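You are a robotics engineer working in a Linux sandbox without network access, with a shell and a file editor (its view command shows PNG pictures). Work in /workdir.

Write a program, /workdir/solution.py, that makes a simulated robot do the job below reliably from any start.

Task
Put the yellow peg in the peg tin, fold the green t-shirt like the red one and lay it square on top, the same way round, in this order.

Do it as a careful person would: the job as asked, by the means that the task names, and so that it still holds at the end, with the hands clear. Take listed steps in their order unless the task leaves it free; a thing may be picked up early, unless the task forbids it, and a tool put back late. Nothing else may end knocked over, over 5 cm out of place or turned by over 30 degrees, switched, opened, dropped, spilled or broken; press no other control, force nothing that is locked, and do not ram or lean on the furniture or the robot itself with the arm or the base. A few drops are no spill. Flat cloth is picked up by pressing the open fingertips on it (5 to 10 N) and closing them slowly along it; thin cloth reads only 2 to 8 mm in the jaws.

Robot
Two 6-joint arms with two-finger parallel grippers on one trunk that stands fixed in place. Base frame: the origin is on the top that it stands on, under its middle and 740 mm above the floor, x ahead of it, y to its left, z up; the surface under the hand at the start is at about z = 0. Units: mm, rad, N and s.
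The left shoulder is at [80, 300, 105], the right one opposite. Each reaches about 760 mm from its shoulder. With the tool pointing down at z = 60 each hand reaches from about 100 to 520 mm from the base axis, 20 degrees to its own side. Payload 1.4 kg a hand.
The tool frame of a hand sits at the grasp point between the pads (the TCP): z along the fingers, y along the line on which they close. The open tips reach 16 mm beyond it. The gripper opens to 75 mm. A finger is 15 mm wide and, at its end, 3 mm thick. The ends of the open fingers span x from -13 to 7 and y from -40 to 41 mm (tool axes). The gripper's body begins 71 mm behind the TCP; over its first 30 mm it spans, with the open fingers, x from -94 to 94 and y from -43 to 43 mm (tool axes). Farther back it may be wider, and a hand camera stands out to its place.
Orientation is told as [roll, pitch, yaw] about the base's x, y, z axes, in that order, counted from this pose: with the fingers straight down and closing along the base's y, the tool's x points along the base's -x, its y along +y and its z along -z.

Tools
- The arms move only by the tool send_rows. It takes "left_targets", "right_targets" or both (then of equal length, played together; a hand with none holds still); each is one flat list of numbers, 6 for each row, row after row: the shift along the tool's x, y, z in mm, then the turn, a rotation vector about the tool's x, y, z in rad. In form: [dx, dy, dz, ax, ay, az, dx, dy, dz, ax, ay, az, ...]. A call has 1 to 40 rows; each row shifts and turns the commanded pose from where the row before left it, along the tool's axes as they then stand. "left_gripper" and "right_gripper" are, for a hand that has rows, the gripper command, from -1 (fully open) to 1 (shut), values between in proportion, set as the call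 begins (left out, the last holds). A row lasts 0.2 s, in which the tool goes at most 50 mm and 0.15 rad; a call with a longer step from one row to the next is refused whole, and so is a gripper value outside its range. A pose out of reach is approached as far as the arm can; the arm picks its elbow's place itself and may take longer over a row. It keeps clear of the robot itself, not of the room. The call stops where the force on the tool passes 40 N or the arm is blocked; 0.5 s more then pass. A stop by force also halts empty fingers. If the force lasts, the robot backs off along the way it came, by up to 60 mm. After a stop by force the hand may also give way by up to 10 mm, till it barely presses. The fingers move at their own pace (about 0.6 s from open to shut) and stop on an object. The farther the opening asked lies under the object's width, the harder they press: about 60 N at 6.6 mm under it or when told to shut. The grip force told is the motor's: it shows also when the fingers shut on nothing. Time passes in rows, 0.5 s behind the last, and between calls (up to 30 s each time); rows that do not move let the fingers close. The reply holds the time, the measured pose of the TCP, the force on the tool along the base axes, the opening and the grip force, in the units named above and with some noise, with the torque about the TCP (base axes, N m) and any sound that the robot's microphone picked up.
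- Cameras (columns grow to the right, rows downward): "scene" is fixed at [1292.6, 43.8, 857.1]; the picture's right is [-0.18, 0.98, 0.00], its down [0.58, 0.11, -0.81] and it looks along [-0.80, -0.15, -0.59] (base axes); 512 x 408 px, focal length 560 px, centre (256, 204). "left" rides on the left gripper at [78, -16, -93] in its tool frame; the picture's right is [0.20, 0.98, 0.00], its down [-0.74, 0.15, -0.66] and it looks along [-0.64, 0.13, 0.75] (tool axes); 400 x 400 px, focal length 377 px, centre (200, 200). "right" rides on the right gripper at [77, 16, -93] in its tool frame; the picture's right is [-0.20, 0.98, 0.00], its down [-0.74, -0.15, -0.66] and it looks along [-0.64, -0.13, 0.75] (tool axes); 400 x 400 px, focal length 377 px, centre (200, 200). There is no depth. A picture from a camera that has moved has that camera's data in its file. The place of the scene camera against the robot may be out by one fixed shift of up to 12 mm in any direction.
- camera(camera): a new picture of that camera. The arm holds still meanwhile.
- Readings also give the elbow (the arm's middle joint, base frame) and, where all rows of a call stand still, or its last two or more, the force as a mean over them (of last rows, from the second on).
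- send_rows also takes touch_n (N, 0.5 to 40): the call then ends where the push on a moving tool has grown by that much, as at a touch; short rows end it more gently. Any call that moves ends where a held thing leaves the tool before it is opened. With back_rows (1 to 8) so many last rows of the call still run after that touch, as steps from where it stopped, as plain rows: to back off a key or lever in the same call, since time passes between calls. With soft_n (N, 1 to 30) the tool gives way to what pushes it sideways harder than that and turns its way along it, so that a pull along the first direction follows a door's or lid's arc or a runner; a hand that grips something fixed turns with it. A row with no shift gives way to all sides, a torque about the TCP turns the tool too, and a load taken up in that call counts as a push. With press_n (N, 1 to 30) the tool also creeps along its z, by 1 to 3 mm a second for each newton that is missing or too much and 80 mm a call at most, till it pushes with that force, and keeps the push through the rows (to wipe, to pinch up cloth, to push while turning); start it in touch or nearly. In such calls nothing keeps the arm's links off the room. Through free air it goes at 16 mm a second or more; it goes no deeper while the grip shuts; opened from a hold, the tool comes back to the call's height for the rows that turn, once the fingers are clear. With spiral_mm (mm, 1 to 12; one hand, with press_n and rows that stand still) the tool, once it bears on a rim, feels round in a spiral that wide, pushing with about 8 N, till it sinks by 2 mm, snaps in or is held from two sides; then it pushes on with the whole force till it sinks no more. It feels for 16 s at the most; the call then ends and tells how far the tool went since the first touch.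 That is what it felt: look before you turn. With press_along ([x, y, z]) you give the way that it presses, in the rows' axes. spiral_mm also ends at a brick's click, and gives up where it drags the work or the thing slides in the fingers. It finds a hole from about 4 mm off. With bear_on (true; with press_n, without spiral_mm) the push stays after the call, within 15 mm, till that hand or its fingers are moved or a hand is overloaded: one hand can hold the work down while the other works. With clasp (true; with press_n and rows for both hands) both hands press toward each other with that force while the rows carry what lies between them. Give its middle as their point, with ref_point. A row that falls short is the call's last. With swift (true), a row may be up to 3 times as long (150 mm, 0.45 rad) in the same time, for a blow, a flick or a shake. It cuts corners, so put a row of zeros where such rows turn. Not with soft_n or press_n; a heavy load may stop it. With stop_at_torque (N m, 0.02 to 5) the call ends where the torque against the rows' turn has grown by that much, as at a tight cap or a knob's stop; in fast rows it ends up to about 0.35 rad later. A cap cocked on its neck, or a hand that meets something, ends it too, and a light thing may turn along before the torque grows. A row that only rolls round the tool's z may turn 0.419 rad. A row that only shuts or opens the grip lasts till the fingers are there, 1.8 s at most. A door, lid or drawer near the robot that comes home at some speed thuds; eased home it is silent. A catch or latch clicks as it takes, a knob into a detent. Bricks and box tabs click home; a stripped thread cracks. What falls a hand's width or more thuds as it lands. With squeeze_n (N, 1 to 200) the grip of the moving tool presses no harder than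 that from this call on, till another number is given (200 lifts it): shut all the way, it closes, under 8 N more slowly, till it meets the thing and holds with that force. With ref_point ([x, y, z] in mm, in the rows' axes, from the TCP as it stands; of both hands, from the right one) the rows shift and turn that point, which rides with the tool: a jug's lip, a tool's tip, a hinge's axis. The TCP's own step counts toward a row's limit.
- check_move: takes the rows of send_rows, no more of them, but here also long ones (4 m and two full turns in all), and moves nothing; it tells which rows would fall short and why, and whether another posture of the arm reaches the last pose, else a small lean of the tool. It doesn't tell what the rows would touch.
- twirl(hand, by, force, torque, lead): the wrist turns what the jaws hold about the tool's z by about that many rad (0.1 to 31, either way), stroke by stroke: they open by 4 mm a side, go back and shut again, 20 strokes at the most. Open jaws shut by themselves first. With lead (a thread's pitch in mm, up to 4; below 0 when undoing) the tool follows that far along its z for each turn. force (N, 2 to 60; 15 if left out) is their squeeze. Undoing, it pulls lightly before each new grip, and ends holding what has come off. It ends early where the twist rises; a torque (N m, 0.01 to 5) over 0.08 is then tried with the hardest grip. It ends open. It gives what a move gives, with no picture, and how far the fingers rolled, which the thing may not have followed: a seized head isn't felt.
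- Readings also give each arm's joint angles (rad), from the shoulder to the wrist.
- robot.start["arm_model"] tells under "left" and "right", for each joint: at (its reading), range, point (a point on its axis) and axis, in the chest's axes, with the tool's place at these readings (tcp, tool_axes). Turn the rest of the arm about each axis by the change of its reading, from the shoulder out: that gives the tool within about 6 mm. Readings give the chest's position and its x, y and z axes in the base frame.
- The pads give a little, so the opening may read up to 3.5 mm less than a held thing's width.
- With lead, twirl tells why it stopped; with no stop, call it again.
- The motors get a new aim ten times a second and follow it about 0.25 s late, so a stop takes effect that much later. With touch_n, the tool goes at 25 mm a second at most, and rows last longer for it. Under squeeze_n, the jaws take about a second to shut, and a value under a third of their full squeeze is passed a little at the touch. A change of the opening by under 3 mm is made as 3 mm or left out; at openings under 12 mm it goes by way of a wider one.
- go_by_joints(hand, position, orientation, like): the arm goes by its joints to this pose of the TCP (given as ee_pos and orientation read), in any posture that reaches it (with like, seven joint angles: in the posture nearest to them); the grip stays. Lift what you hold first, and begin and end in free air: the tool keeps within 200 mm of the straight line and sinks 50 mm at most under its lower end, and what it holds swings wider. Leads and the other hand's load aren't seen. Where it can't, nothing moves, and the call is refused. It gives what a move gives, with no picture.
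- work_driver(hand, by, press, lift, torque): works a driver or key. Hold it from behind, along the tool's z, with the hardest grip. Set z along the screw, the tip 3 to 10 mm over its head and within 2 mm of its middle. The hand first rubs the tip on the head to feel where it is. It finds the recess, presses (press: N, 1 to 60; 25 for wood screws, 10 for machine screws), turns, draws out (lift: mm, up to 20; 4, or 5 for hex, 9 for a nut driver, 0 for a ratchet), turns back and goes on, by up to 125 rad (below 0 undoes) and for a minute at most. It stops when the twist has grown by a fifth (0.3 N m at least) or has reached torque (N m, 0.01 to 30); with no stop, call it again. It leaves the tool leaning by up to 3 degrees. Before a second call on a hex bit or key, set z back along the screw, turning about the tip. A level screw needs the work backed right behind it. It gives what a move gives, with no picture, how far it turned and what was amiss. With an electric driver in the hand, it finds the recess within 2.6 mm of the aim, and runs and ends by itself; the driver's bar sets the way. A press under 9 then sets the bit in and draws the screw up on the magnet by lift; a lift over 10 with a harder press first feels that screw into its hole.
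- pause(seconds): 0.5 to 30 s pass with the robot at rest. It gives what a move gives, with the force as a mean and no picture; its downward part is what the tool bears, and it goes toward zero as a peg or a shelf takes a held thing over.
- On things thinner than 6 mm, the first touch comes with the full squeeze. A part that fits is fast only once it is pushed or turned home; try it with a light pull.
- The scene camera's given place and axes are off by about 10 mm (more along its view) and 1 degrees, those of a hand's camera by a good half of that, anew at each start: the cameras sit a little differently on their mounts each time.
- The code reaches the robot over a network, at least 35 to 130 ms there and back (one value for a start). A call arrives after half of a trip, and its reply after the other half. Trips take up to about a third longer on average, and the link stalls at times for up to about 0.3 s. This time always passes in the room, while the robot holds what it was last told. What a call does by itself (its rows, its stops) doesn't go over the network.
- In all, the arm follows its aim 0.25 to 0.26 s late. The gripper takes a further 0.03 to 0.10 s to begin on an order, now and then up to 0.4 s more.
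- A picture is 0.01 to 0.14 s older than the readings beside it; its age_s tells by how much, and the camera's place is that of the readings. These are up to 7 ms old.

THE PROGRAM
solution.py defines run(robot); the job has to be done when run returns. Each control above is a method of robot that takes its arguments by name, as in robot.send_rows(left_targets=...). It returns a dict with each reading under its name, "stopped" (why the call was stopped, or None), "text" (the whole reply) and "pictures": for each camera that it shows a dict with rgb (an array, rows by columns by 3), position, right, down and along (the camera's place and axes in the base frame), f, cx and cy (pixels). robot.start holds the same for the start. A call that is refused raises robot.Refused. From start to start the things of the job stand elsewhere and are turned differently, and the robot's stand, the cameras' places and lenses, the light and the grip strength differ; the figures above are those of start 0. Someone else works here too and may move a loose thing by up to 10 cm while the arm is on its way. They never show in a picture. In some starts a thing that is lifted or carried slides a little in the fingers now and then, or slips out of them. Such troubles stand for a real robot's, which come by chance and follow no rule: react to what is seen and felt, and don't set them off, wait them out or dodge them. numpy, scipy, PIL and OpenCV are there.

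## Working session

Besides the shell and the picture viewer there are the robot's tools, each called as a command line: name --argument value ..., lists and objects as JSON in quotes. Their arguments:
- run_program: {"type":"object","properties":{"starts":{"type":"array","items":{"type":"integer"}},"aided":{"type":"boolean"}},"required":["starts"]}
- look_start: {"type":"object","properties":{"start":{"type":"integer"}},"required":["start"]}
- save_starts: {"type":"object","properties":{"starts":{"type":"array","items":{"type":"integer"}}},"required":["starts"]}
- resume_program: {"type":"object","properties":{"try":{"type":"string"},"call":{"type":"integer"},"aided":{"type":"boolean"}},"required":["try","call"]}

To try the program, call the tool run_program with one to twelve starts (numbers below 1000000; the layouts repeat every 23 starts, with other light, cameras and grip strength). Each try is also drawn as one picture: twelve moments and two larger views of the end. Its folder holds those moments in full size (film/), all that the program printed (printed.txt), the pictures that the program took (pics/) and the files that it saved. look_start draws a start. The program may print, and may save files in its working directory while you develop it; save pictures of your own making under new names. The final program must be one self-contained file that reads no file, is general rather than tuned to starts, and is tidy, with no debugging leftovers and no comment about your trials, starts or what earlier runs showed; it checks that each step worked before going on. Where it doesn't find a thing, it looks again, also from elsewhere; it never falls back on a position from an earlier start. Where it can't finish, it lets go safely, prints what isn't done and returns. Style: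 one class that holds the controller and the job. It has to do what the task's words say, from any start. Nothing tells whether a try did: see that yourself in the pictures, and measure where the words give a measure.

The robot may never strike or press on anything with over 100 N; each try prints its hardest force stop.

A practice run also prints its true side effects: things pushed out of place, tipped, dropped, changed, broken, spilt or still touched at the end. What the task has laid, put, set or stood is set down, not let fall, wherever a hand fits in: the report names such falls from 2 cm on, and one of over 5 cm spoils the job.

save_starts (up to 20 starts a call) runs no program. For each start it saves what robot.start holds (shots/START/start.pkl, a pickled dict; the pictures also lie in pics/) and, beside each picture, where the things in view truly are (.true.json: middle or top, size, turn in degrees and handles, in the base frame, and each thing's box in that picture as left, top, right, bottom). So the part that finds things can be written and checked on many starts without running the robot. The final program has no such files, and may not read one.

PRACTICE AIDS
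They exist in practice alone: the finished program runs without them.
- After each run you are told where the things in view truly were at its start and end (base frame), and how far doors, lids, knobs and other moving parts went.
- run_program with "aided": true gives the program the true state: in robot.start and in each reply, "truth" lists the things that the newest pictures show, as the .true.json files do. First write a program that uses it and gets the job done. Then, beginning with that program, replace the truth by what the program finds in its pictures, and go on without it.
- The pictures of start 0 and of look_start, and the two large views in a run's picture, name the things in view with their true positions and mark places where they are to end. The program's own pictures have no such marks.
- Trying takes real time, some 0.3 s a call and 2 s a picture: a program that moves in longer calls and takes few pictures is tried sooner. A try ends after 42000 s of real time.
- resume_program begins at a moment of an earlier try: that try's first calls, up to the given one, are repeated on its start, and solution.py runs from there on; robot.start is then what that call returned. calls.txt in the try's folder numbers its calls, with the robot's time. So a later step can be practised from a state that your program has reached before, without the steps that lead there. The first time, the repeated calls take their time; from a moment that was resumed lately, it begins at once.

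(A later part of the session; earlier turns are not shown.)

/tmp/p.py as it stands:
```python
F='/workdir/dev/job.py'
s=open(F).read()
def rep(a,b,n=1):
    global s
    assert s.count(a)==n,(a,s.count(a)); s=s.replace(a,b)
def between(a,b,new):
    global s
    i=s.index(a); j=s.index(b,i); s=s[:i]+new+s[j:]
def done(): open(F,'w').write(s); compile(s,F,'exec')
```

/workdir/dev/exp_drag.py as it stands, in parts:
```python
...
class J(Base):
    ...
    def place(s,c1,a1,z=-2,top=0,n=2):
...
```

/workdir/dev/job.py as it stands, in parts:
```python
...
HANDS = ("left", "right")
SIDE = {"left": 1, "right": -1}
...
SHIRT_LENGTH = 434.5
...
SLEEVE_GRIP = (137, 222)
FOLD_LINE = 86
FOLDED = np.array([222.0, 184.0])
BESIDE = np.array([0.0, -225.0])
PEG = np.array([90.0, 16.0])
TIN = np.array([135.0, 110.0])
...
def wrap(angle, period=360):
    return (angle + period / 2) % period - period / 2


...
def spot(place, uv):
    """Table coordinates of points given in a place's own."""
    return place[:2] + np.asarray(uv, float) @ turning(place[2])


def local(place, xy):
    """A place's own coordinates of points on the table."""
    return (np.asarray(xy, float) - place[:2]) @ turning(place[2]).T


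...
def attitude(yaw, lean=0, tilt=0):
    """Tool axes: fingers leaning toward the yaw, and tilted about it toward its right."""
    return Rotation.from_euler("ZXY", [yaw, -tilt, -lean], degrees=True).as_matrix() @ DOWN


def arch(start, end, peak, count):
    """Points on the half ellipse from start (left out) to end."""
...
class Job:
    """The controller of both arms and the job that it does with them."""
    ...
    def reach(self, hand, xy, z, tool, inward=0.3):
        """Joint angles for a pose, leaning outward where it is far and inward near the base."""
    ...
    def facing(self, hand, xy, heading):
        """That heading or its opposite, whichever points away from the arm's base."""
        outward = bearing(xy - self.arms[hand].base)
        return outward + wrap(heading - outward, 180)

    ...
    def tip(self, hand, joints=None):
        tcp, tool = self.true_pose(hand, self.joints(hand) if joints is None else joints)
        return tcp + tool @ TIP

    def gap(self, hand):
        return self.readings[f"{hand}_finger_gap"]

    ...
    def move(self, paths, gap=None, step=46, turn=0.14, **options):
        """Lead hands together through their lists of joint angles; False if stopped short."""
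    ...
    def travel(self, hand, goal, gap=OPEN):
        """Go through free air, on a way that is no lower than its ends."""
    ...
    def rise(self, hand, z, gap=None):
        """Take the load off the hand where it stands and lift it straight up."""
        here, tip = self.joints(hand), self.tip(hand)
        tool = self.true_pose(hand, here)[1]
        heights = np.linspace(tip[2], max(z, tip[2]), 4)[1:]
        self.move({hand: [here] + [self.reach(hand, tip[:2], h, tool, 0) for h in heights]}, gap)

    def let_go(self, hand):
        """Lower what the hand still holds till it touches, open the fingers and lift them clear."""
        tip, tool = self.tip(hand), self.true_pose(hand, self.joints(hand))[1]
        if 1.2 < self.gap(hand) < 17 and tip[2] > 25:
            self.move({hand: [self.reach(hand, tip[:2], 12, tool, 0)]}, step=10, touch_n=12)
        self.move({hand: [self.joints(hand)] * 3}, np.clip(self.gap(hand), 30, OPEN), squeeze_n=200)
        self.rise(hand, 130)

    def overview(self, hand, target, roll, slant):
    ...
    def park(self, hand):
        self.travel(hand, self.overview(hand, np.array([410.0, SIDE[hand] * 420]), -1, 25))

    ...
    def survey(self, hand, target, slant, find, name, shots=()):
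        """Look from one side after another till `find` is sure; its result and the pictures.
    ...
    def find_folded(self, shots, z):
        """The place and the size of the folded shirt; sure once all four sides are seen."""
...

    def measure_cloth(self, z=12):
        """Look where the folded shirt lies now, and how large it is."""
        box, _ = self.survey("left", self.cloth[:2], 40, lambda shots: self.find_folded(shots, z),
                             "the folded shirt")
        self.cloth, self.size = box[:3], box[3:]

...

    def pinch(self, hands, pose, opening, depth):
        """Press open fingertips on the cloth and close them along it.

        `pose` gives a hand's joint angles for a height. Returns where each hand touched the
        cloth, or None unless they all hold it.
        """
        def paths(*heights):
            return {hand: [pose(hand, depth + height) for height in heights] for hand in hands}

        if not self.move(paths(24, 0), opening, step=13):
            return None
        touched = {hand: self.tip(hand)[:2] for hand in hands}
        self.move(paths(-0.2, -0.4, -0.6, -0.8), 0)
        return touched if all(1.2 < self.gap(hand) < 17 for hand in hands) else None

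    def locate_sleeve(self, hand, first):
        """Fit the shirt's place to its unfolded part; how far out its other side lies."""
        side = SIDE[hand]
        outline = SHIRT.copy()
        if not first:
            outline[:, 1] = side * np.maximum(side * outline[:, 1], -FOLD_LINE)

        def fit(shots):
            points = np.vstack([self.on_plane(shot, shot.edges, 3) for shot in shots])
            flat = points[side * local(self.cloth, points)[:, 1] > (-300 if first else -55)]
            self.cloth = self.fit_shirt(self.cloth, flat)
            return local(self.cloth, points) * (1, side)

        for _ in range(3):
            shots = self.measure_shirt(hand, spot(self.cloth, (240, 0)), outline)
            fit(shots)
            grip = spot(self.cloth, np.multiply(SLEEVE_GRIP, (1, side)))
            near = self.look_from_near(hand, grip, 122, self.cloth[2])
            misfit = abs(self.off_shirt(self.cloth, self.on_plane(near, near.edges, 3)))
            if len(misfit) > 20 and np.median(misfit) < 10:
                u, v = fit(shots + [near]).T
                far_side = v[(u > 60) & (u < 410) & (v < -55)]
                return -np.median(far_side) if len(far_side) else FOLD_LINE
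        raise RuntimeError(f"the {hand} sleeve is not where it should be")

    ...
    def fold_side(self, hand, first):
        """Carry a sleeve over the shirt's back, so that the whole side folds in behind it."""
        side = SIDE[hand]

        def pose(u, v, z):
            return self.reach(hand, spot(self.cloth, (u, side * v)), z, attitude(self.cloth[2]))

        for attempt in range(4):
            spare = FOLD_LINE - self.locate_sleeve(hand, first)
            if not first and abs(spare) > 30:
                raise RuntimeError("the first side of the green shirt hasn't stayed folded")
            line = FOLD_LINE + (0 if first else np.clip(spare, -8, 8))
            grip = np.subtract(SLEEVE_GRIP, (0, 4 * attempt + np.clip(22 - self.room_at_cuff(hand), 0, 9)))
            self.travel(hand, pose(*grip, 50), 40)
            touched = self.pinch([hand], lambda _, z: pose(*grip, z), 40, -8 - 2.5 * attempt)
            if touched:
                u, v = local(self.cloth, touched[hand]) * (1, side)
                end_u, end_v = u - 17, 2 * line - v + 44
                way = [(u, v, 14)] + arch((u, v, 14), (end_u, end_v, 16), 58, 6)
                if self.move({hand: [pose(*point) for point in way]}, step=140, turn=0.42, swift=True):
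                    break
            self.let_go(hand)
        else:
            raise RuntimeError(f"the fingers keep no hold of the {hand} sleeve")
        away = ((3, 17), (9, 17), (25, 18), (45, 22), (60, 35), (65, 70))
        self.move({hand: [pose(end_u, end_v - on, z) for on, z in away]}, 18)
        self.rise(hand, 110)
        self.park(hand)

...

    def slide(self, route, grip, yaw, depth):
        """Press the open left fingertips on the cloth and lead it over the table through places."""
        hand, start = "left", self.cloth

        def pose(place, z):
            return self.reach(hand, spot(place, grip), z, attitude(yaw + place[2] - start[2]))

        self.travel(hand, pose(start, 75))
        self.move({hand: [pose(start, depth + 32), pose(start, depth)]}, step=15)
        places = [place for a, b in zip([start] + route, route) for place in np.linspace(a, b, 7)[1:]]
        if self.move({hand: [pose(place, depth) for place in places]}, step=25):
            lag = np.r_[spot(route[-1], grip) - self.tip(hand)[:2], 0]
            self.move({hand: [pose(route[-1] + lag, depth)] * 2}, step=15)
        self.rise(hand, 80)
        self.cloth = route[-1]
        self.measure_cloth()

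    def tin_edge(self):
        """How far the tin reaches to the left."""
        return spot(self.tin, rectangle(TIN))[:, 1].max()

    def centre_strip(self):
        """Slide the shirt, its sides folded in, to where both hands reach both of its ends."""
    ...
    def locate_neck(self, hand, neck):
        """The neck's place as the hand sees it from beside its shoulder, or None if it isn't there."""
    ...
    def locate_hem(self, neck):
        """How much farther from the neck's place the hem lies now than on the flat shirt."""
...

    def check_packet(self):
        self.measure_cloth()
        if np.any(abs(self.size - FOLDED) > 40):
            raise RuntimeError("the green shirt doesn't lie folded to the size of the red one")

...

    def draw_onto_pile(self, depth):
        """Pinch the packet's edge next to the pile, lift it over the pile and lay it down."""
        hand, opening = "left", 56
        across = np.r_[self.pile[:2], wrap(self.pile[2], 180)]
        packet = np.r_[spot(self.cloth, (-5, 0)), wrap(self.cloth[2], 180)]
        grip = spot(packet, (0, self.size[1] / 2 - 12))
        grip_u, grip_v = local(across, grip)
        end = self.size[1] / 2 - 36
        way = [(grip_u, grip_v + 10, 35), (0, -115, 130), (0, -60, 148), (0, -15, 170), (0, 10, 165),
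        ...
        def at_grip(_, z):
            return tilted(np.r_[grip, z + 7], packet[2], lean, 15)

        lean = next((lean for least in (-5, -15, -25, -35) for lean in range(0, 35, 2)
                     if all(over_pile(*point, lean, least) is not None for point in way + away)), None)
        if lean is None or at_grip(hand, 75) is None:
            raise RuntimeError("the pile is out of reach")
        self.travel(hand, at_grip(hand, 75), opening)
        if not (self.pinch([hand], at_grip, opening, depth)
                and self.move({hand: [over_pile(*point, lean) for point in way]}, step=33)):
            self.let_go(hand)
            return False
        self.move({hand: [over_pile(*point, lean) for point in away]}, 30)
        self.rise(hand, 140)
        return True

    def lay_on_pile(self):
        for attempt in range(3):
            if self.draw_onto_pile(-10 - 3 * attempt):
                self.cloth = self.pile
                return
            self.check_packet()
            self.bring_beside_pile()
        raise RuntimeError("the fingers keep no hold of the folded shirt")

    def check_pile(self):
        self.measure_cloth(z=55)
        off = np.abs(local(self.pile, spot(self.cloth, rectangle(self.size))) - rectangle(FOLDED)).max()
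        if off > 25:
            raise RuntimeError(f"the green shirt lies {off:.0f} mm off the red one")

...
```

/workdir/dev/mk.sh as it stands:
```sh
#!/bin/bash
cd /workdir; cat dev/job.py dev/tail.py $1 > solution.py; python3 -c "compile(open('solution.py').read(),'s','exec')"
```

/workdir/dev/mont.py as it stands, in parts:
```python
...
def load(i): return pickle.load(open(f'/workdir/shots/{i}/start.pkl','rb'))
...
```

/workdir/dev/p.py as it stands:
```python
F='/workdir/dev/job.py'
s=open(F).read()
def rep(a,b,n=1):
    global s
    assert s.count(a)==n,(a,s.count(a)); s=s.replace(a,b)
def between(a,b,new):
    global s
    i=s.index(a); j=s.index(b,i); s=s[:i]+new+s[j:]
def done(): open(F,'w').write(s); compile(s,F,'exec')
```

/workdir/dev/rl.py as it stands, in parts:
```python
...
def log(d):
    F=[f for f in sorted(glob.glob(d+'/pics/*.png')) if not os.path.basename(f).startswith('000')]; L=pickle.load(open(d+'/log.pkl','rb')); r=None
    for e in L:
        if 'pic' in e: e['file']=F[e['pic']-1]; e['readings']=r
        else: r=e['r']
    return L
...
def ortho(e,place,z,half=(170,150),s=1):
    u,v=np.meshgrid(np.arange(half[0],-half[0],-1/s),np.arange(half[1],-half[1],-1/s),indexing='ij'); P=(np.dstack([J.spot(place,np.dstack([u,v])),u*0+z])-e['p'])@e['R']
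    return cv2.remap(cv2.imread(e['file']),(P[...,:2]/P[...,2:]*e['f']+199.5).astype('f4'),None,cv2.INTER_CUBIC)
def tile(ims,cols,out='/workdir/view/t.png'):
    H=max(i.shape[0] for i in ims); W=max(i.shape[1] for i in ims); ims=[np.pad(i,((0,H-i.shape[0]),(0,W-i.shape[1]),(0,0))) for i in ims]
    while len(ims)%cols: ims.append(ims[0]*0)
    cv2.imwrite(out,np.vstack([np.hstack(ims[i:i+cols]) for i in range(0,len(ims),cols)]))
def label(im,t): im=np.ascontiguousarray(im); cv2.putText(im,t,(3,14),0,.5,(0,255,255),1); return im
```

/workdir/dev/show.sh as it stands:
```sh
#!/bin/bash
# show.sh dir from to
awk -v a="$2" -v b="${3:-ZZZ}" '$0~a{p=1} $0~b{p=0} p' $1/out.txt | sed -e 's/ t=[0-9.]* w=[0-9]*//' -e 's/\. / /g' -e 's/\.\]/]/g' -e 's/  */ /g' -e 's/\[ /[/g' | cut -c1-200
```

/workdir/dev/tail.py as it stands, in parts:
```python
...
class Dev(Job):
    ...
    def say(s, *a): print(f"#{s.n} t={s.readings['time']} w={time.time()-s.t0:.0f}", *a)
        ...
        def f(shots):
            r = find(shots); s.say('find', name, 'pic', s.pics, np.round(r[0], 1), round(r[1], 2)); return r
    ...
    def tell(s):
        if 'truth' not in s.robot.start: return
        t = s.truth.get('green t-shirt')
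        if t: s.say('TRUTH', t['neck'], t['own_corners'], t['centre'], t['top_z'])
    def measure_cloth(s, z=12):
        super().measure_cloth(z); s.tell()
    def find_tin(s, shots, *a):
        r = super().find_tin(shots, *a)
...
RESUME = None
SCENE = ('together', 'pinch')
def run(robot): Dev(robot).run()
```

View /workdir/view/a.png

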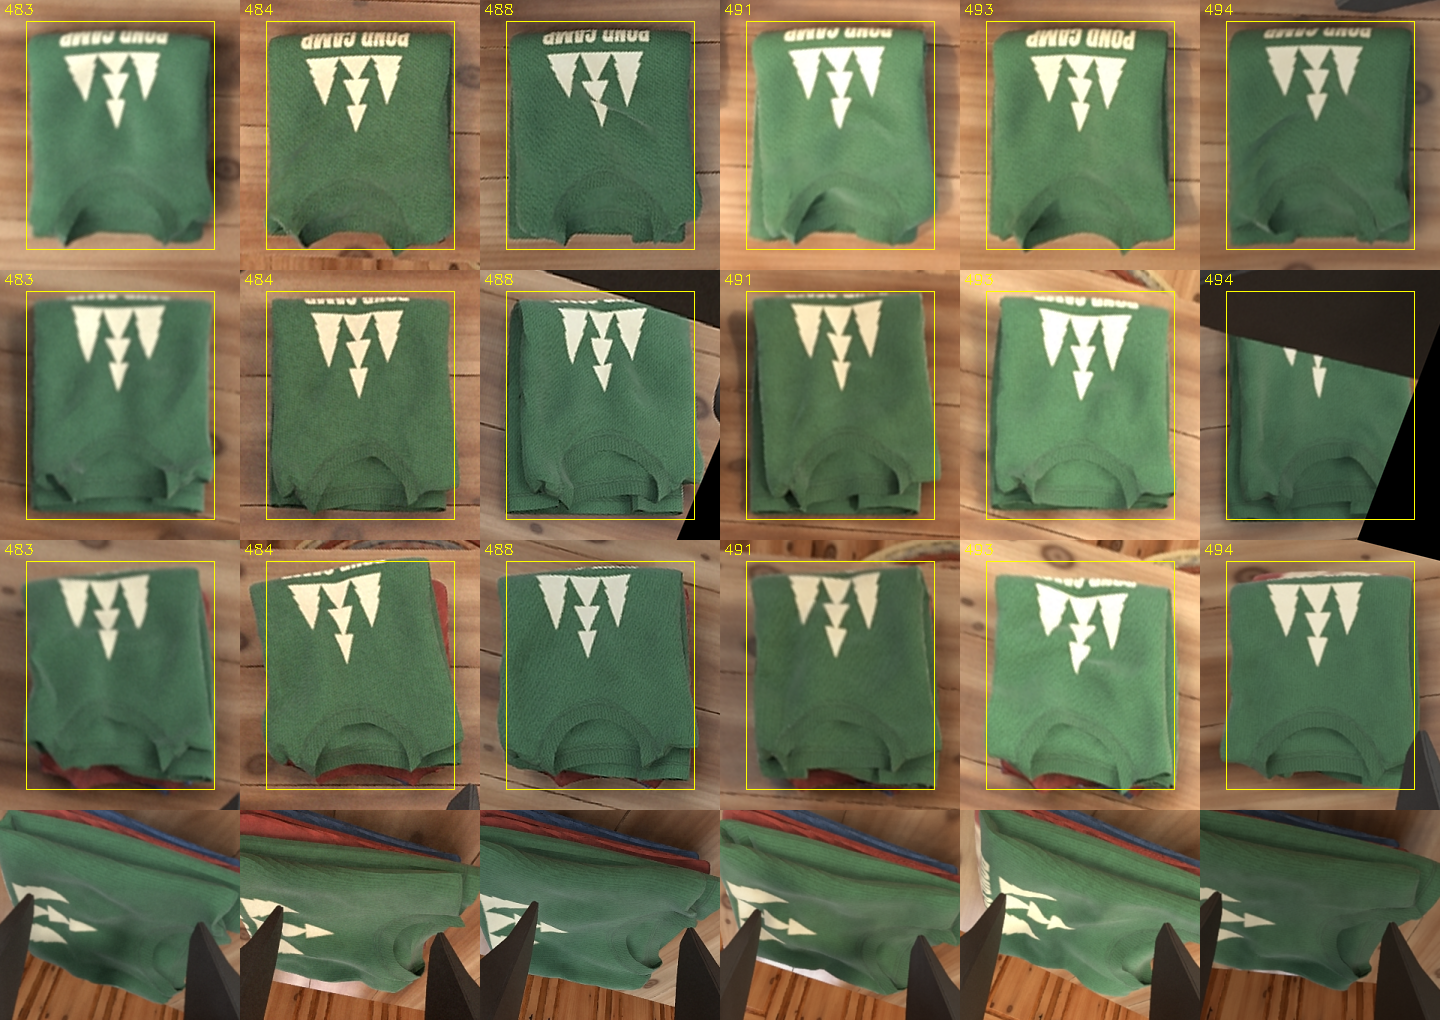

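View /workdir/view/b.png

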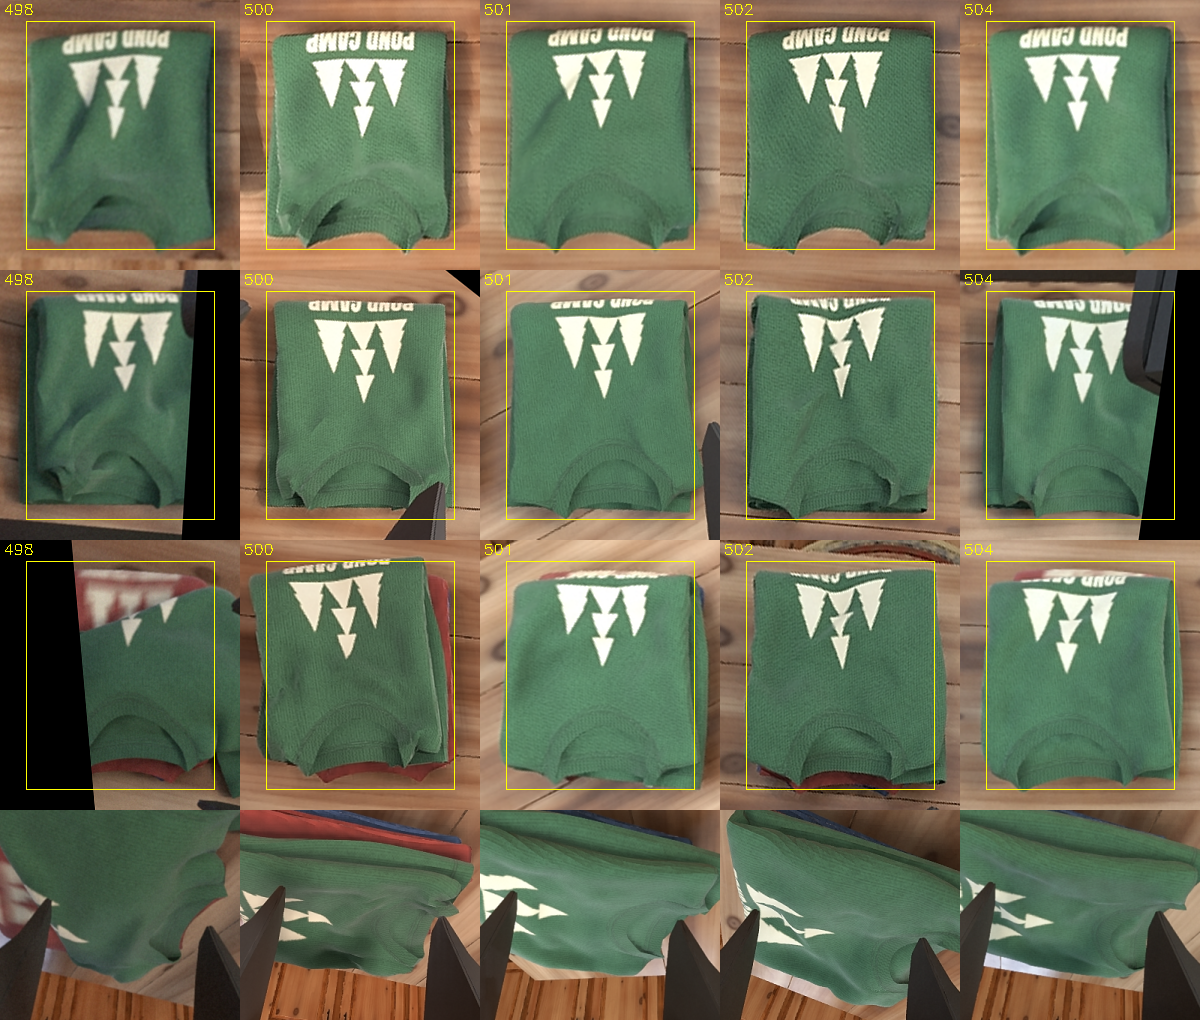

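```bash
cd /workdir/dev && ./show.sh ../runs/027_start489 "===== folding the sides" | grep -v "TRUTH\|truth"; echo; ./show.sh ../runs/027_start493 "===== folding the shirt across" "===== turning"| grep -v "TRUTH\|truth"; echo;  ./show.sh ../runs/027_start498 "===== lining" | grep -v "TRUTH\|truth" | head -24
```

```text
#43 ===== folding the sides in
#45 find the green shirt pic 16 [478 14 3] 1.14
#47 sleeve [261.9 11.4 1.4] other 163.7
#49 pinch right [407 -208 1] err [3 -0 9] F [-1 0 5] gap 39.9
#51 pinch right [407 -206 1] err [2 2 10] F [0 -0 4] gap 2.4
#53 fold_side right [384 18 21] err [-1 -3 5] F [-8 -8 -3] gap 2.4
#54 fold_side right [381 81 60] err [-2 -5 -10] F [-0 -1 -3] gap 18.2
#55 rise right [381 78 103] err [0 -3 -7] F [-5 -4 -3] gap 18.2
#58 find the green shirt pic 20 [482 2 3] 1.26
#60 sleeve [263.3 -6.5 2.7] other 90.6
#62 pinch left [392 220 2] err [2 -2 10] F [4 -1 7] gap 39.9
#64 pinch left [391 221 3] err [2 -0 12] F [1 -0 7] gap 2.8
#66 fold_side left [387 -11 24] err [1 3 8] F [-9 7 -2] gap 2.8
#67 fold_side left [390 -74 63] err [1 5 -7] F [-3 4 -2] gap 17.8
#68 rise left [393 -75 100] err [3 -0 -10] F [-1 1 -1] gap 17.8
#71 find the folded shirt pic 24 [468.2 14 1.4 438.8 172.2] 1
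#71 ===== folding the shirt across
#73 slide left [351 27 7] err [3 -1 13] F [3 -1 7] gap 74.9
#74 slide left [273 31 7] err [20 -11 13] F [4 -1 9] gap 74.9
#75 slide left [252 39 8] err [20 -14 14] F [6 -3 10] gap 74.9
#76 rise left [251 42 74] err [-0 3 -6] F [-0 2 -2] gap 74.9
#78 find the folded shirt pic 25 [375.7 19 -1 433.3 173.1] 1
#80 neck left [157.9 22.7 -1 ] [2 12 -1.3]
#83 neck right [157.9 22.7 -1 ] [3.9 17.8 -0.8]
#85 fold_across left [175 106 54] err [-0 -0 4] F [1 -0 2] gap 45.8
#85 fold_across right [174 -31 56] err [3 1 6] F [1 0 1] gap 45.8
#86 pinch left [177 104 8] err [2 -2 11] F [-2 3 15] gap 45.8
#86 pinch right [172 -31 8] err [1 0 11] F [0 -3 11] gap 46.2
#88 pinch left [157 108 6] err [-18 2 10] F [-5 3 16] gap 0.0
#88 pinch right [179 -19 11] err [7 12 14] F [0 -1 5] gap 3.1
#90 let_go left [163 106 7] err [7 -2 1] F [3 -2 -1] gap 30.1
#91 rise left [165 104 128] err [2 -1 -2] F [1 1 -1] gap 30.1
#92 let_go right [180 -21 10] err [1 -1 -0] F [-0 1 0] gap 30.1
#93 rise right [177 -22 127] err [-2 -2 -3] F [-1 -2 -3] gap 30.1
#96 find the folded shirt pic 30 [365.2 21.8 0 426.8 173.4] 1
#98 neck left [144.1 21.7 0 ] [2.6 14.1 9.6]
#101 neck right [144.1 21.7 0 ] [3.5 22.2 10.7]
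#103 fold_across left [153 109 51] err [2 -0 1] F [2 -1 1] gap 45.8
#103 fold_across right [177 -26 56] err [0 -2 6] F [2 2 2] gap 45.8
#104 pinch left [151 109 7] err [1 -0 13] F [-2 6 20] gap 45.8
#104 pinch right [178 -23 9] err [2 1 14] F [1 -0 12] gap 46.2
#106 pinch left [133 113 4] err [-18 4 10] F [-3 7 20] gap 0.0
#106 pinch right [187 -11 10] err [10 13 16] F [1 -1 7] gap 3.8
#108 let_go left [142 110 7] err [9 -4 3] F [-2 2 1] gap 29.7
#109 rise left [139 109 125] err [-3 -1 -5] F [1 2 -3] gap 30.1
#110 let_go right [187 -12 11] err [1 -1 1] F [1 2 -0] gap 29.7
#111 rise right [188 -15 122] err [0 -3 -8] F [-0 -1 -4] gap 29.7
#114 find the folded shirt pic 35 [361.7 21.5 -1.1 425.5 173.1] 1
#116 slide left [479 58 7] err [4 -1 13] F [5 -3 5] gap 74.5
#117 slide left [481 61 7] err [-4 -4 13] F [1 -2 7] gap 74.5
#118 slide left [486 65 7] err [-4 -4 13] F [-8 2 1] gap 74.5
#119 rise left [488 65 71] err [2 -0 -9] F [-8 3 -4] gap 74.5
#121 find the folded shirt pic 36 [361.9 24.3 -0.7 425 173.1] 1
#123 slide left [484 34 10] err [2 1 16] F [-2 1 4] gap 74.5
#124 slide left [486 35 9] err [-6 0 15] F [4 -3 7] gap 74.5
#125 slide left [489 36 10] err [-9 1 16] F [-6 3 4] gap 74.5
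#126 rise left [490 36 77] err [1 -0 -3] F [7 -4 2] gap 74.5
#128 find the folded shirt pic 37 [362.3 24.8 -0.6 424.9 171.7] 1
#130 neck left [140.2 27.2 -0.6] [7.6 4.7 1.8]
#133 neck right [140.2 27.2 -0.6] None
#135 let_go left [204 178 89] err [0 0 -0] F [-2 -1 -0] gap 45.5
#136 rise left [204 179 128] err [0 1 -2] F [-3 -1 -4] gap 45.5
#137 let_go right [196 -126 92] err [-1 -1 0] F [-0 0 -0] gap 45.5
#138 rise right [196 -128 127] err [-0 -2 -3] F [-3 -1 -4] gap 45.5
#141 find the folded shirt pic 40 [363.8 24.5 -0.7 426 172.2] 1
#143 neck left [142.3 27.2 -0.7] [5.4 4.8 1.8]
#146 neck right [142.3 27.2 -0.7] None
#148 let_go left [207 177 89] err [1 -1 -0] F [-0 0 1] gap 45.5
#149 rise left [207 175 126] err [-0 -2 -4] F [-2 2 -3] gap 45.5
#150 let_go right [201 -125 92] err [-0 -1 -0] F [-0 2 -1] gap 45.5
#151 rise right [201 -127 128] err [-0 -2 -2] F [-3 -0 -4] gap 45.5
#154 find the folded shirt pic 43 [363.1 23.3 -0.9 426 172.4] 1
Stopped: the shoulders can't be carried to the hem Not done: folding the shirt across, turning the shirt, lining the shirt up with the pile, laying the shirt on the pile, checking the pile.

#71 ===== folding the shirt across
#73 slide left [372 97 4] err [2 -1 10] F [1 -2 7] gap 74.5
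#74 slide left [375 29 5] err [1 14 11] F [-4 7 2] gap 74.6
#75 slide left [375 15 5] err [2 14 11] F [-4 6 2] gap 74.5
#76 rise left [375 18 72] err [0 3 -8] F [5 -4 0] gap 74.6
#78 find the folded shirt pic 25 [3.742e+02 6.390e+01 -3.000e-01 4.444e+02 1.668e+02] 1.0
#80 find the folded shirt pic 26 [3.748e+02 6.400e+01 1.000e-01 4.399e+02 1.671e+02] 1
#82 neck left [1.603e+02 6.350e+01 1.000e-01] [-0.4 5.3 -3.4]
#85 neck right [1.603e+02 6.350e+01 1.000e-01] [-4.2 8.5 -3.7]
#87 fold_across left [179 140 51] err [3 -0 1] F [1 1 1] gap 45.6
#87 fold_across right [164 -1 55] err [1 -1 5] F [0 -2 2] gap 46.0
#88 pinch left [178 139 7] err [2 -1 10] F [-1 2 1] gap 45.6
#88 pinch right [164 1 8] err [0 1 11] F [-0 -1 2] gap 46.0
#88 !! stopped in row 5 (left hand): the force on the tool passed its limit at 40 N (the readings are from after the stop); the commanded pose is now the measured one []
#90 let_go left [178 139 7] err [0 0 0] F [0 -0 1] gap 45.6
#91 rise left [178 139 128] err [0 -0 -2] F [-2 2 -4] gap 45.6
#92 let_go right [164 1 8] err [0 0 0] F [1 -0 1] gap 46.0
#93 rise right [165 2 123] err [1 1 -6] F [2 0 -4] gap 46.0
#96 find the folded shirt pic 30 [3.741e+02 6.470e+01 -2.000e-01 4.419e+02 1.667e+02] 1
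#98 neck left [160.6 65.6 -0.2] [-2.5 3.7 -4 ]
#101 neck right [160.6 65.6 -0.2] [-4.5 6.3 -3 ]
#103 fold_across left [180 137 52] err [1 -3 2] F [2 -1 2] gap 45.6
#103 fold_across right [168 0 54] err [0 1 4] F [-1 -2 1] gap 46.0
#104 pinch left [181 137 7] err [1 -3 13] F [-0 3 15] gap 45.7
#104 pinch right [169 1 8] err [1 2 13] F [0 -1 12] gap 46.0
#106 pinch left [191 127 8] err [12 -13 14] F [-1 -1 8] gap 4.3
#106 pinch right [174 14 9] err [6 15 15] F [-1 -2 5] gap 3.5
#108 together left [505 135 65] err [-1 -3 3] F [-10 1 -3] gap 4.2
#108 together right [501 1 68] err [-4 4 6] F [-2 0 -1] gap 3.5
#111 hem -23.4
#112 together left [518 135 31] err [2 -4 9] F [-2 -0 2] gap 4.2
#112 together right [516 2 30] err [-0 5 8] F [-12 -5 -2] gap 3.5
#114 together left [518 229 85] err [1 0 -5] F [10 0 2] gap 20.2
#114 together right [518 -92 82] err [1 1 -8] F [-2 -0 -2] gap 20.5
#117 find the folded shirt pic 39 [469.4 63.7 181.4 207 175.8] 1

#116 ===== lining the shirt up with the pile
#118 find the red shirt pic 41 [224 590 10] 0.92
#120 find the red shirt pic 42 [226 592 13] 1.09
#122 slide left [409 179 9] err [3 2 11] F [2 -0 5] gap 74.6
#123 slide left [288 367 8] err [11 -5 10] F [4 -2 9] gap 74.2
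#124 slide left [280 374 9] err [15 -4 11] F [2 -3 8] gap 74.2
#125 rise left [279 372 76] err [-2 -2 -4] F [1 0 -3] gap 74.6
#127 find the folded shirt pic 43 [274.9 363.8 13.5 203.7 191.3] 1
#129 find the red shirt pic 44 [222 588 10] 0.93
#131 find the red shirt pic 45 [226 592 13] 1.07
#131 ===== laying the shirt on the pile
#133 pinch left [250 447 9] err [-1 3 12] F [-0 1 12] gap 55.4
#135 pinch left [252 444 7] err [2 -0 11] F [-1 0 8] gap 3.0
#137 draw_onto_pile left [211 648 64] err [-1 -2 6] F [-0 -0 2] gap 3.0
#138 draw_onto_pile left [199 686 101] err [-5 1 -11] F [-1 2 -2] gap 30.0
#139 rise left [197 684 134] err [-2 -1 -6] F [-1 -2 -2] gap 30.0
#139 ===== checking the pile
#141 find the folded shirt pic 48 [222.7 553 -25.2 228 173.3] 0.83
#143 find the folded shirt pic 49 [219.4 510 97.8 313.6 138.3] 0.89
#145 find the folded shirt pic 50 [219.5 507.4 95.9 322.4 138 ] 0.81
#147 find the folded shirt pic 51 [232.5 506.3 -15.5 170.5 302 ] 0.88
#149 find the folded shirt pic 52 [213.7 507.1 -16.4 211.3 287.9] 0.84
#151 find the folded shirt pic 53 [224.9 510.4 11 142.1 306.9] 0.8
#153 find the folded shirt pic 54 [244.6 476.7 46.3 208.4 187.6] 0.91
```

```bash
cd /workdir/dev && python3 - <<'EOF'
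from rl import *
d='../runs/027_start489'; L=[e for e in log(d) if 'pic' in e]; ims=[]
E={e['pic']:e for e in L}
for k in (25,30,35):
    e=E[k]; im=ortho(e,np.array([270,25,0.]),3,(160,130),1.25)
    ims.append(label(im,f'pic {k}'))
ims.append(cv2.imread(E[26]['file']))
for k in (28,29):
    im=cv2.imread(E[k]['file']); ims.append(cv2.resize(im[100:300,150:350],(400,400),interpolation=cv2.INTER_CUBIC))
ims.append(cv2.imread(E[39]['file'])); ims.append(cv2.imread(E[38]['file']))
tile(ims,4)
EOF
grep -h " neck " ../runs/02[457]*/out.txt | sed 's/.*neck \(.\).*\] \[\(.*\)\]/\1 \2/' | awk '{printf "%s%.0f ", $1,$3}'; echo; grep -h " sleeve " ../runs/02[457]*/out.txt | awk '$NF<120{printf "%s ", $NF}'
```

```text
l-3 r-0 l8 r15 l4 r6 l-7 r-3 l5 r9 l11 r17 l2 r6 l-2 r-0 l2 r6 l9 r10 l5 r14 l2 r7 l2 r6 l5 r11 l5 r7 l-3 r0 l6 r14 l2 r8 l-1 r1 l0 r3 l12 r16 l12 r18 l14 r22 l5 #1330 l5 #1460 l6 r12 l5 r8 l4 r6 l-4 r3 l7 r10 l12 r13 l10 r12 l-1 r3 l-2 r-1 
86.2 94.3 91.1 76.7 93.2 93.9 91.6 87.1 96.6 92.2 89.7 90.4 87.8 94.7 83.9 89.2 97.0 91.6 81.6 84.8 84.0 90.6 93.2 87.1 85.2 89.5 86.0 87.9 88.4 71.9 
```

View /workdir/view/t.png

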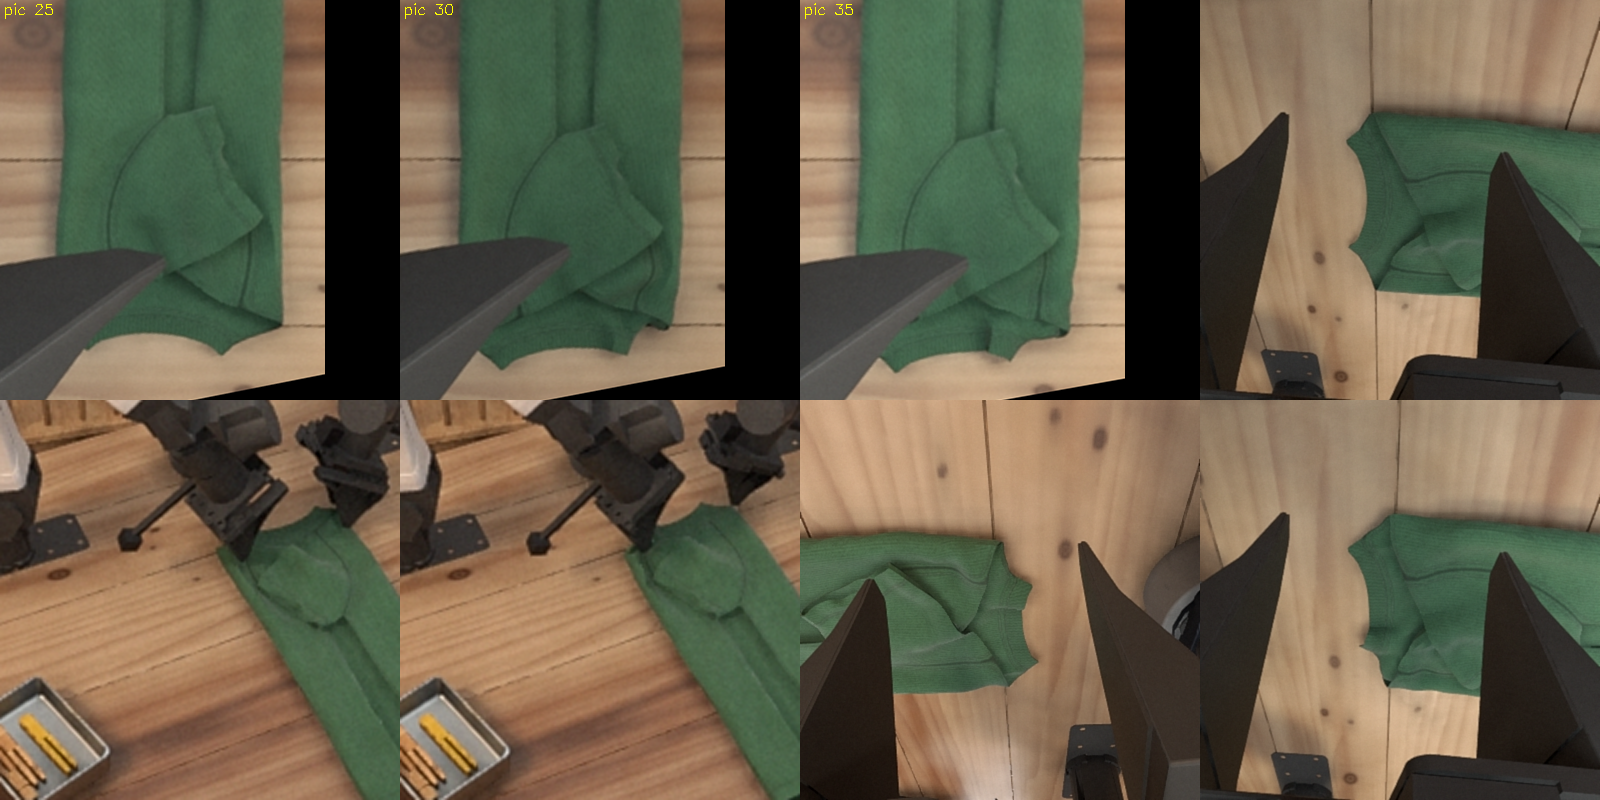

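```bash
cd /workdir/dev && for d in ../runs/02[23457]*; do ./show.sh $d "===== folding the shirt across" "===== turning" | grep " pinch " | head -8 | sed 's/\[/ /g; s/\]/ /g' | awk -v d=${d: -12} '{if($NF>40){f[$3]=$(NF-2); z[$3]=$6; y[$3]=$5} else printf "%s y%s z%s F%s dx%s gap%s | ", substr($3,1,1), y[$3], z[$3], f[$3], $8, $NF} END{if(NR) print d}'; done; grep -n "def fold_across" -A16 job_023.py
```

```text
l y128 z11 F16 dx15 gap0.0 | r y2 z8 F6 dx8 gap7.1 | 023_start409
l y140 z9 F14 dx12 gap1.8 | r y14 z11 F7 dx6 gap3.1 | 023_start412
l y109 z10 F13 dx13 gap1.7 | r y-11 z8 F6 dx9 gap3.2 | 023_start414
l y129 z5 F8 dx5 gap0.0 | r y3 z7 F5 dx3 gap2.9 | 023_start418
l y78 z11 F8 dx14 gap3.1 | r y-37 z9 F6 dx9 gap3.6 | 023_start420
l y129 z8 F14 dx7 gap2.4 | r y-8 z9 F12 dx6 gap3.2 | 024_start461
l y142 z9 F15 dx10 gap2.8 | r y9 z8 F10 dx6 gap4.0 | 024_start464
l y131 z7 F14 dx7 gap3.1 | r y-8 z8 F12 dx5 gap2.7 | 024_start465
l y131 z6 F12 dx9 gap2.8 | r y-2 z8 F10 dx4 gap3.2 | 024_start468
l y142 z8 F16 dx10 gap3.0 | r y4 z5 F9 dx5 gap2.7 | 024_start470
l y122 z10 F16 dx8 gap2.7 | r y-14 z8 F12 dx4 gap3.4 | 024_start472
l y138 z10 F17 dx8 gap2.9 | r y1 z8 F11 dx5 gap3.1 | 024_start482
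l y109 z8 F13 dx5 gap2.7 | r y-32 z9 F12 dx6 gap3.4 | 025_start485
l y135 z8 F15 dx9 gap2.4 | r y-2 z6 F11 dx6 gap2.7 | 025_start486
l y144 z5 F9 dx9 gap3.5 | r y7 z5 F9 dx5 gap2.8 | 025_start487
l y137 z10 F17 dx7 gap2.7 | r y9 z8 F8 dx8 gap2.9 | 025_start490
l y135 z9 F15 dx12 gap3.0 | r y-0 z9 F10 dx6 gap3.0 | 025_start491
l y130 z5 F4 dx6 gap2.8 | r y-4 z9 F13 dx3 gap3.3 | 025_start492
l y138 z8 F13 dx9 gap3.9 | r y5 z8 F10 dx3 gap2.7 | 025_start496
l y116 z10 F17 dx9 gap2.9 | r y-22 z9 F12 dx6 gap3.6 | 025_start497
l y135 z11 F16 dx10 gap4.0 | r y-1 z7 F10 dx2 gap2.6 | 025_start498
l y142 z12 F18 dx15 gap7.6 | r y10 z9 F11 dx3 gap3.0 | 025_start499
l y136 z6 F14 dx9 gap2.6 | r y0 z10 F12 dx5 gap2.6 | 025_start503
l y121 z8 F15 dx8 gap2.8 | r y-17 z6 F9 dx4 gap2.8 | 027_start483
l y124 z10 F16 dx8 gap3.7 | r y-14 z7 F10 dx6 gap3.1 | 027_start484
l y147 z10 F16 dx10 gap3.2 | r y10 z8 F11 dx3 gap2.8 | 027_start488
l y104 z8 F15 dx-18 gap0.0 | r y-31 z8 F11 dx7 gap3.1 | l y109 z7 F20 dx-18 gap0.0 | r y-23 z9 F12 dx10 gap3.8 | 027_start489
l y136 z9 F14 dx12 gap3.0 | r y2 z9 F12 dx7 gap4.2 | 027_start491
l y137 z7 F15 dx12 gap4.3 | r y1 z8 F12 dx6 gap3.5 | 027_start493
l y85 z9 F16 dx7 gap1.8 | r y-48 z10 F14 dx7 gap3.0 | 027_start494
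l y137 z10 F15 dx10 gap3.3 | r y-1 z7 F9 dx1 gap2.6 | 027_start498
l y154 z9 F15 dx11 gap3.6 | r y15 z8 F9 dx5 gap3.1 | 027_start500
l y147 z9 F15 dx6 gap3.8 | r y8 z8 F10 dx6 gap3.4 | 027_start501
l y116 z7 F15 dx7 gap3.2 | r y-23 z7 F10 dx5 gap3.5 | 027_start502
l y135 z7 F13 dx8 gap3.0 | r y-3 z9 F11 dx6 gap4.1 | 027_start504
725:    def fold_across(self):
726-        """Carry both shoulders over to the hem, which turns the collar and the print up."""
727-        neck = np.r_[spot(self.cloth, (self.size[0] / 2 - SHIRT_LENGTH, 0)), self.cloth[2]]
728-        grip_u, grip_v = 12, 68
729-
730-        def pose(hand, u, v, z):
731-            yaw = neck[2] - SIDE[hand] * np.interp(u, (0, 200), (100, 90))
732-            return self.reach(hand, spot(neck, (u, SIDE[hand] * v)), z, attitude(yaw, 28))
733-
734-        def together(points, gap=None):
735-            return self.move({hand: [pose(hand, *point) for point in points] for hand in HANDS}, gap)
736-
737-        for hand in HANDS:
738-            self.travel(hand, pose(hand, grip_u + 70, grip_v + 30, 70), 46)
739-        together([(grip_u, grip_v, 50)])
740-        touched = self.pinch(HANDS, lambda hand, z: pose(hand, grip_u, grip_v, z), 46, -4)
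741-        end = SHIRT_LENGTH + 2 - local(neck, touched)[:, 0].mean()
```

```bash
cd /workdir/dev && cp job.py job_027.py && cat > /tmp/e3.py <<'EOF'
exec(open('/workdir/dev/p.py').read())
between("    def pinch(","    def locate_sleeve(",'''    def pinch(self, hands, pose, opening, depth):
        """Press open fingertips on the cloth and close them along it; where each hand touched it.

        `pose` gives a hand's joint angles for a height.
        """
        def paths(*heights):
            return {hand: [pose(hand, depth + height) for height in heights] for hand in hands}

        pressed = self.move(paths(26, 17, 10, 4, 0), opening, step=13)
        touched = {hand: self.tip(hand)[:2] for hand in hands}
        if pressed:
            self.move(paths(-0.2, -0.4, -0.6, -0.8), 0)
        return touched

    def holds(self, hand, layers=1):
        return LAYER * (layers - 0.3) < self.gap(hand) < 17

''')
rep("FOLD_LINE = 86\n","FOLD_LINE = 86\nLAYER = 1.4\nPILE_TOP = 42\n")
rep("if 1.2 < self.gap(hand) < 17 and tip[2] > 25:","if self.holds(hand) and tip[2] > 25:")
rep('''            if touched:
                u, v = local(self.cloth, touched[hand]) * (1, side)
''','''            if self.holds(hand):
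                u, v = local(self.cloth, touched[hand]) * (1, side)
''')
between("    def slide(","    def tin_edge(",'''    def slide(self, route, grip, yaw, depth, floor=0):
        """Press the open left fingertips on the cloth and lead it through the places of a route."""
        hand, start = "left", self.cloth

        def pose(place, z):
            return self.reach(hand, spot(place, grip), floor + z, attitude(yaw + place[2] - start[2]))

        self.travel(hand, pose(start, 75))
        self.move({hand: [pose(start, depth + 32), pose(start, depth)]}, step=15)
        places = [place for a, b in zip([start] + route, route) for place in np.linspace(a, b, 7)[1:]]
        if self.move({hand: [pose(place, depth) for place in places]}, step=25):
            lag = np.r_[spot(route[-1], grip) - self.tip(hand)[:2], 0]
            self.move({hand: [pose(route[-1] + lag, depth)] * 2}, step=15)
        self.rise(hand, floor + 80)
        self.cloth = route[-1]
        self.measure_cloth(floor)

''')
rep('''    def measure_cloth(self, z=12):''','''    def measure_cloth(self, floor=0):''')
rep('''        box, _ = self.survey("left", self.cloth[:2], 40, lambda shots: self.find_folded(shots, z),
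                             "the folded shirt")''','''        box, _ = self.survey("left", self.cloth[:2], 40,
                             lambda shots: self.find_folded(shots, floor + 12), "the folded shirt")''')
rep("self.measure_cloth(z=55)","self.measure_cloth(PILE_TOP)")
between("    def fold_across(","    def check_packet(",'''    def at_shoulder(self, hand, neck, u, v, z, tilt=0):
        """Joint angles for a hand that leans in from its side of the shirt; v counts toward it."""
        side = SIDE[hand]
        tool = attitude(neck[2] - side * np.interp(u, (0, 200), (100, 90)), 28, -side * tilt)
        return self.reach(hand, spot(neck, (u, side * v)), z, tool, 0)

    def pinch_shoulders(self, neck):
        """Take a shoulder in each hand; the (u, v) of each grip, or None.

        A hand that closes on nothing has pushed the cloth's edge back, and has moved toward the
        finger that bore the load. It tries again there, tilted onto its other finger.
        """
        grips, tilts, empty = {}, dict.fromkeys(HANDS, 4.5), HANDS
        for hand in HANDS:
            seen = self.locate_neck(hand, neck)
            if seen is None:
                return None
            u, v = local(neck, spot(seen, (12, SIDE[hand] * 70))) * (1, SIDE[hand])
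            grips[hand] = np.array([u, (v + 70) / 2])
            self.travel(hand, self.at_shoulder(hand, neck, 60, 150, 90), 46)

        def pose(hand, z):
            return self.at_shoulder(hand, neck, *grips[hand], z, tilts[hand])

        for _ in range(3):
            self.move({hand: [pose(hand, 50)] for hand in empty}, 46)
            touched = self.pinch(empty, pose, 46, -2.5)
            empty = [hand for hand in empty if not self.holds(hand)]
            if not empty:
                return grips
            for hand in empty:
                if self.gap(hand) < 17:
                    drift = local(neck, self.tip(hand)[:2]) - local(neck, touched[hand])
                    tilts[hand] += 3 if drift[0] > 0 else -4
                    grips[hand][0] -= 7
                self.let_go(hand, 50)
        return None

    def fold_across(self):
        """Carry both shoulders over to the hem, which turns the collar and the print up."""
        def together(ways, gap=None):
            return self.move({hand: [self.at_shoulder(hand, neck, *point) for point in way]
                              for hand, way in ways.items()}, gap)

        for _ in range(3):
            self.centre_strip()
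            neck = np.r_[spot(self.cloth, (self.size[0] / 2 - SHIRT_LENGTH, 0)), self.cloth[2]]
            grips = self.pinch_shoulders(neck)
            if grips:
                ways = {hand: np.array([(u, v, 16)] + arch((u, v, 14), (SHIRT_LENGTH - 66, v + 3, 22), 90, 15))
                        for hand, (u, v) in grips.items()}
                if together({hand: way[:-4] for hand, way in ways.items()}):
                    break
            for hand in HANDS:
                self.let_go(hand)
            self.park("right")
            self.measure_cloth()
        else:
            raise RuntimeError("the shoulders can't be carried to the hem")
        shift = self.locate_hem(neck)
        ways = {hand: way[-4:] + (shift, 0, 0) for hand, way in ways.items()}
        together(ways)
        away = np.array([(3, 0, 0), (9, 0, 0), (25, 0, 1), (40, 0, 11), (45, 0, 48), (0, 90, 68)])
        together({hand: way[-1] + away for hand, way in ways.items()}, 20)
        self.park("right")
        self.cloth = np.r_[spot(neck, (SHIRT_LENGTH + shift - FOLDED[0] / 2 + 10, 0)), neck[2] + 180]
        self.size = FOLDED
        self.check_packet()

''')
rep('''    def let_go(self, hand):''','''    def let_go(self, hand, height=130):''')
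rep("        self.rise(hand, 130)\n","        self.rise(hand, height)\n")
rep("def draw_onto_pile(self, depth):","def draw_onto_pile(self, attempt):")
rep("packet[2], lean, 15)","packet[2], lean, 15 + 2 * attempt)")
rep('''        if not (self.pinch([hand], at_grip, opening, depth)
                and self.move(''','''        self.pinch([hand], at_grip, opening, -10 - 3 * attempt)
        if not (self.holds(hand, layers=3)
                and self.move(''')
rep("if self.draw_onto_pile(-10 - 3 * attempt):","if self.draw_onto_pile(attempt):")
done()
t=open('/workdir/dev/tail.py').read()
t=t.replace("""    def measure_cloth(s, z=12):
        super().measure_cloth(z); s.tell()
""","""    def measure_cloth(s, *a):
        super().measure_cloth(*a); s.tell()
""").replace("SCENE = ('together', 'pinch')","SCENE = ()")
open('/workdir/dev/tail.py','w').write(t)
EOF
python3 /tmp/e3.py; ls ../runs/027_start484/state*; grep -n "checking" -A3 ../runs/027_start484/out.txt | cut -c1-150; tail -8 ../runs/027_start484/calls.txt | cut -c1-120
cat > exp_slide.py <<'EOF'
RESUME = sorted(__import__('glob').glob('/workdir/runs/027_start%s/state_*.pkl' % re.search(r'start(\d+)', os.getcwd()).group(1)), key=lambda f: int(f.split('_')[-1][:-4]))[-1]
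def check(s):
    s.measure_cloth(PILE_TOP)
    for k in range(2):
        turn = wrap(s.pile[2] - s.cloth[2]); s.say('OFF', local(s.pile, s.cloth[:2]).round(), -turn, s.size.round())
        goal = np.r_[s.pile[:2], s.cloth[2] + turn]
        s.slide([goal], (0, 0), s.facing('left', goal[:2], goal[2]), 2, PILE_TOP)
        s.say('OFF', local(s.pile, s.cloth[:2]).round(), -wrap(s.pile[2] - s.cloth[2]), s.size.round())
        break
Job.check_pile = check
EOF
./mk.sh dev/exp_slide.py
```

```text
../runs/027_start484/state_0.pkl
../runs/027_start484/state_101.pkl
../runs/027_start484/state_110.pkl
../runs/027_start484/state_121.pkl
../runs/027_start484/state_129.pkl
../runs/027_start484/state_22.pkl
../runs/027_start484/state_43.pkl
../runs/027_start484/state_73.pkl
112:#129 t=282.0 w=3060 ===== checking the pile
113-#131 t=286.4 w=3075 find the folded shirt pic 43 [444.9 403.   10.4 195.8 181.3] 1
114-      truth {'centre': [443.0, 399.0, 55.0], 'top_z': 85.0, 'own_corners': [[341.0, 348.0, 50.0], [360.0, 435.0, 44.0], [424.0, 344.0, 56.0], [399
115-#131 t=286.4 w=3075 TRUTH [348.0, 392.0, 48.0] [[341.0, 348.0, 50.0], [360.0, 435.0, 44.0], [424.0, 344.0, 56.0], [399.0, 431.0, 65.0]] [443.0, 39
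116:Stopped: the green shirt lies 40 mm off the red one. Not done: checking the pile.
128 280.6 s send_rows
129 282.0 s send_rows
130 286.4 s send_rows
131 286.5 s camera
132 290.1 s send_rows
133 290.2 s camera
134 296.1 s send_rows
135 296.9 s send_rows
```

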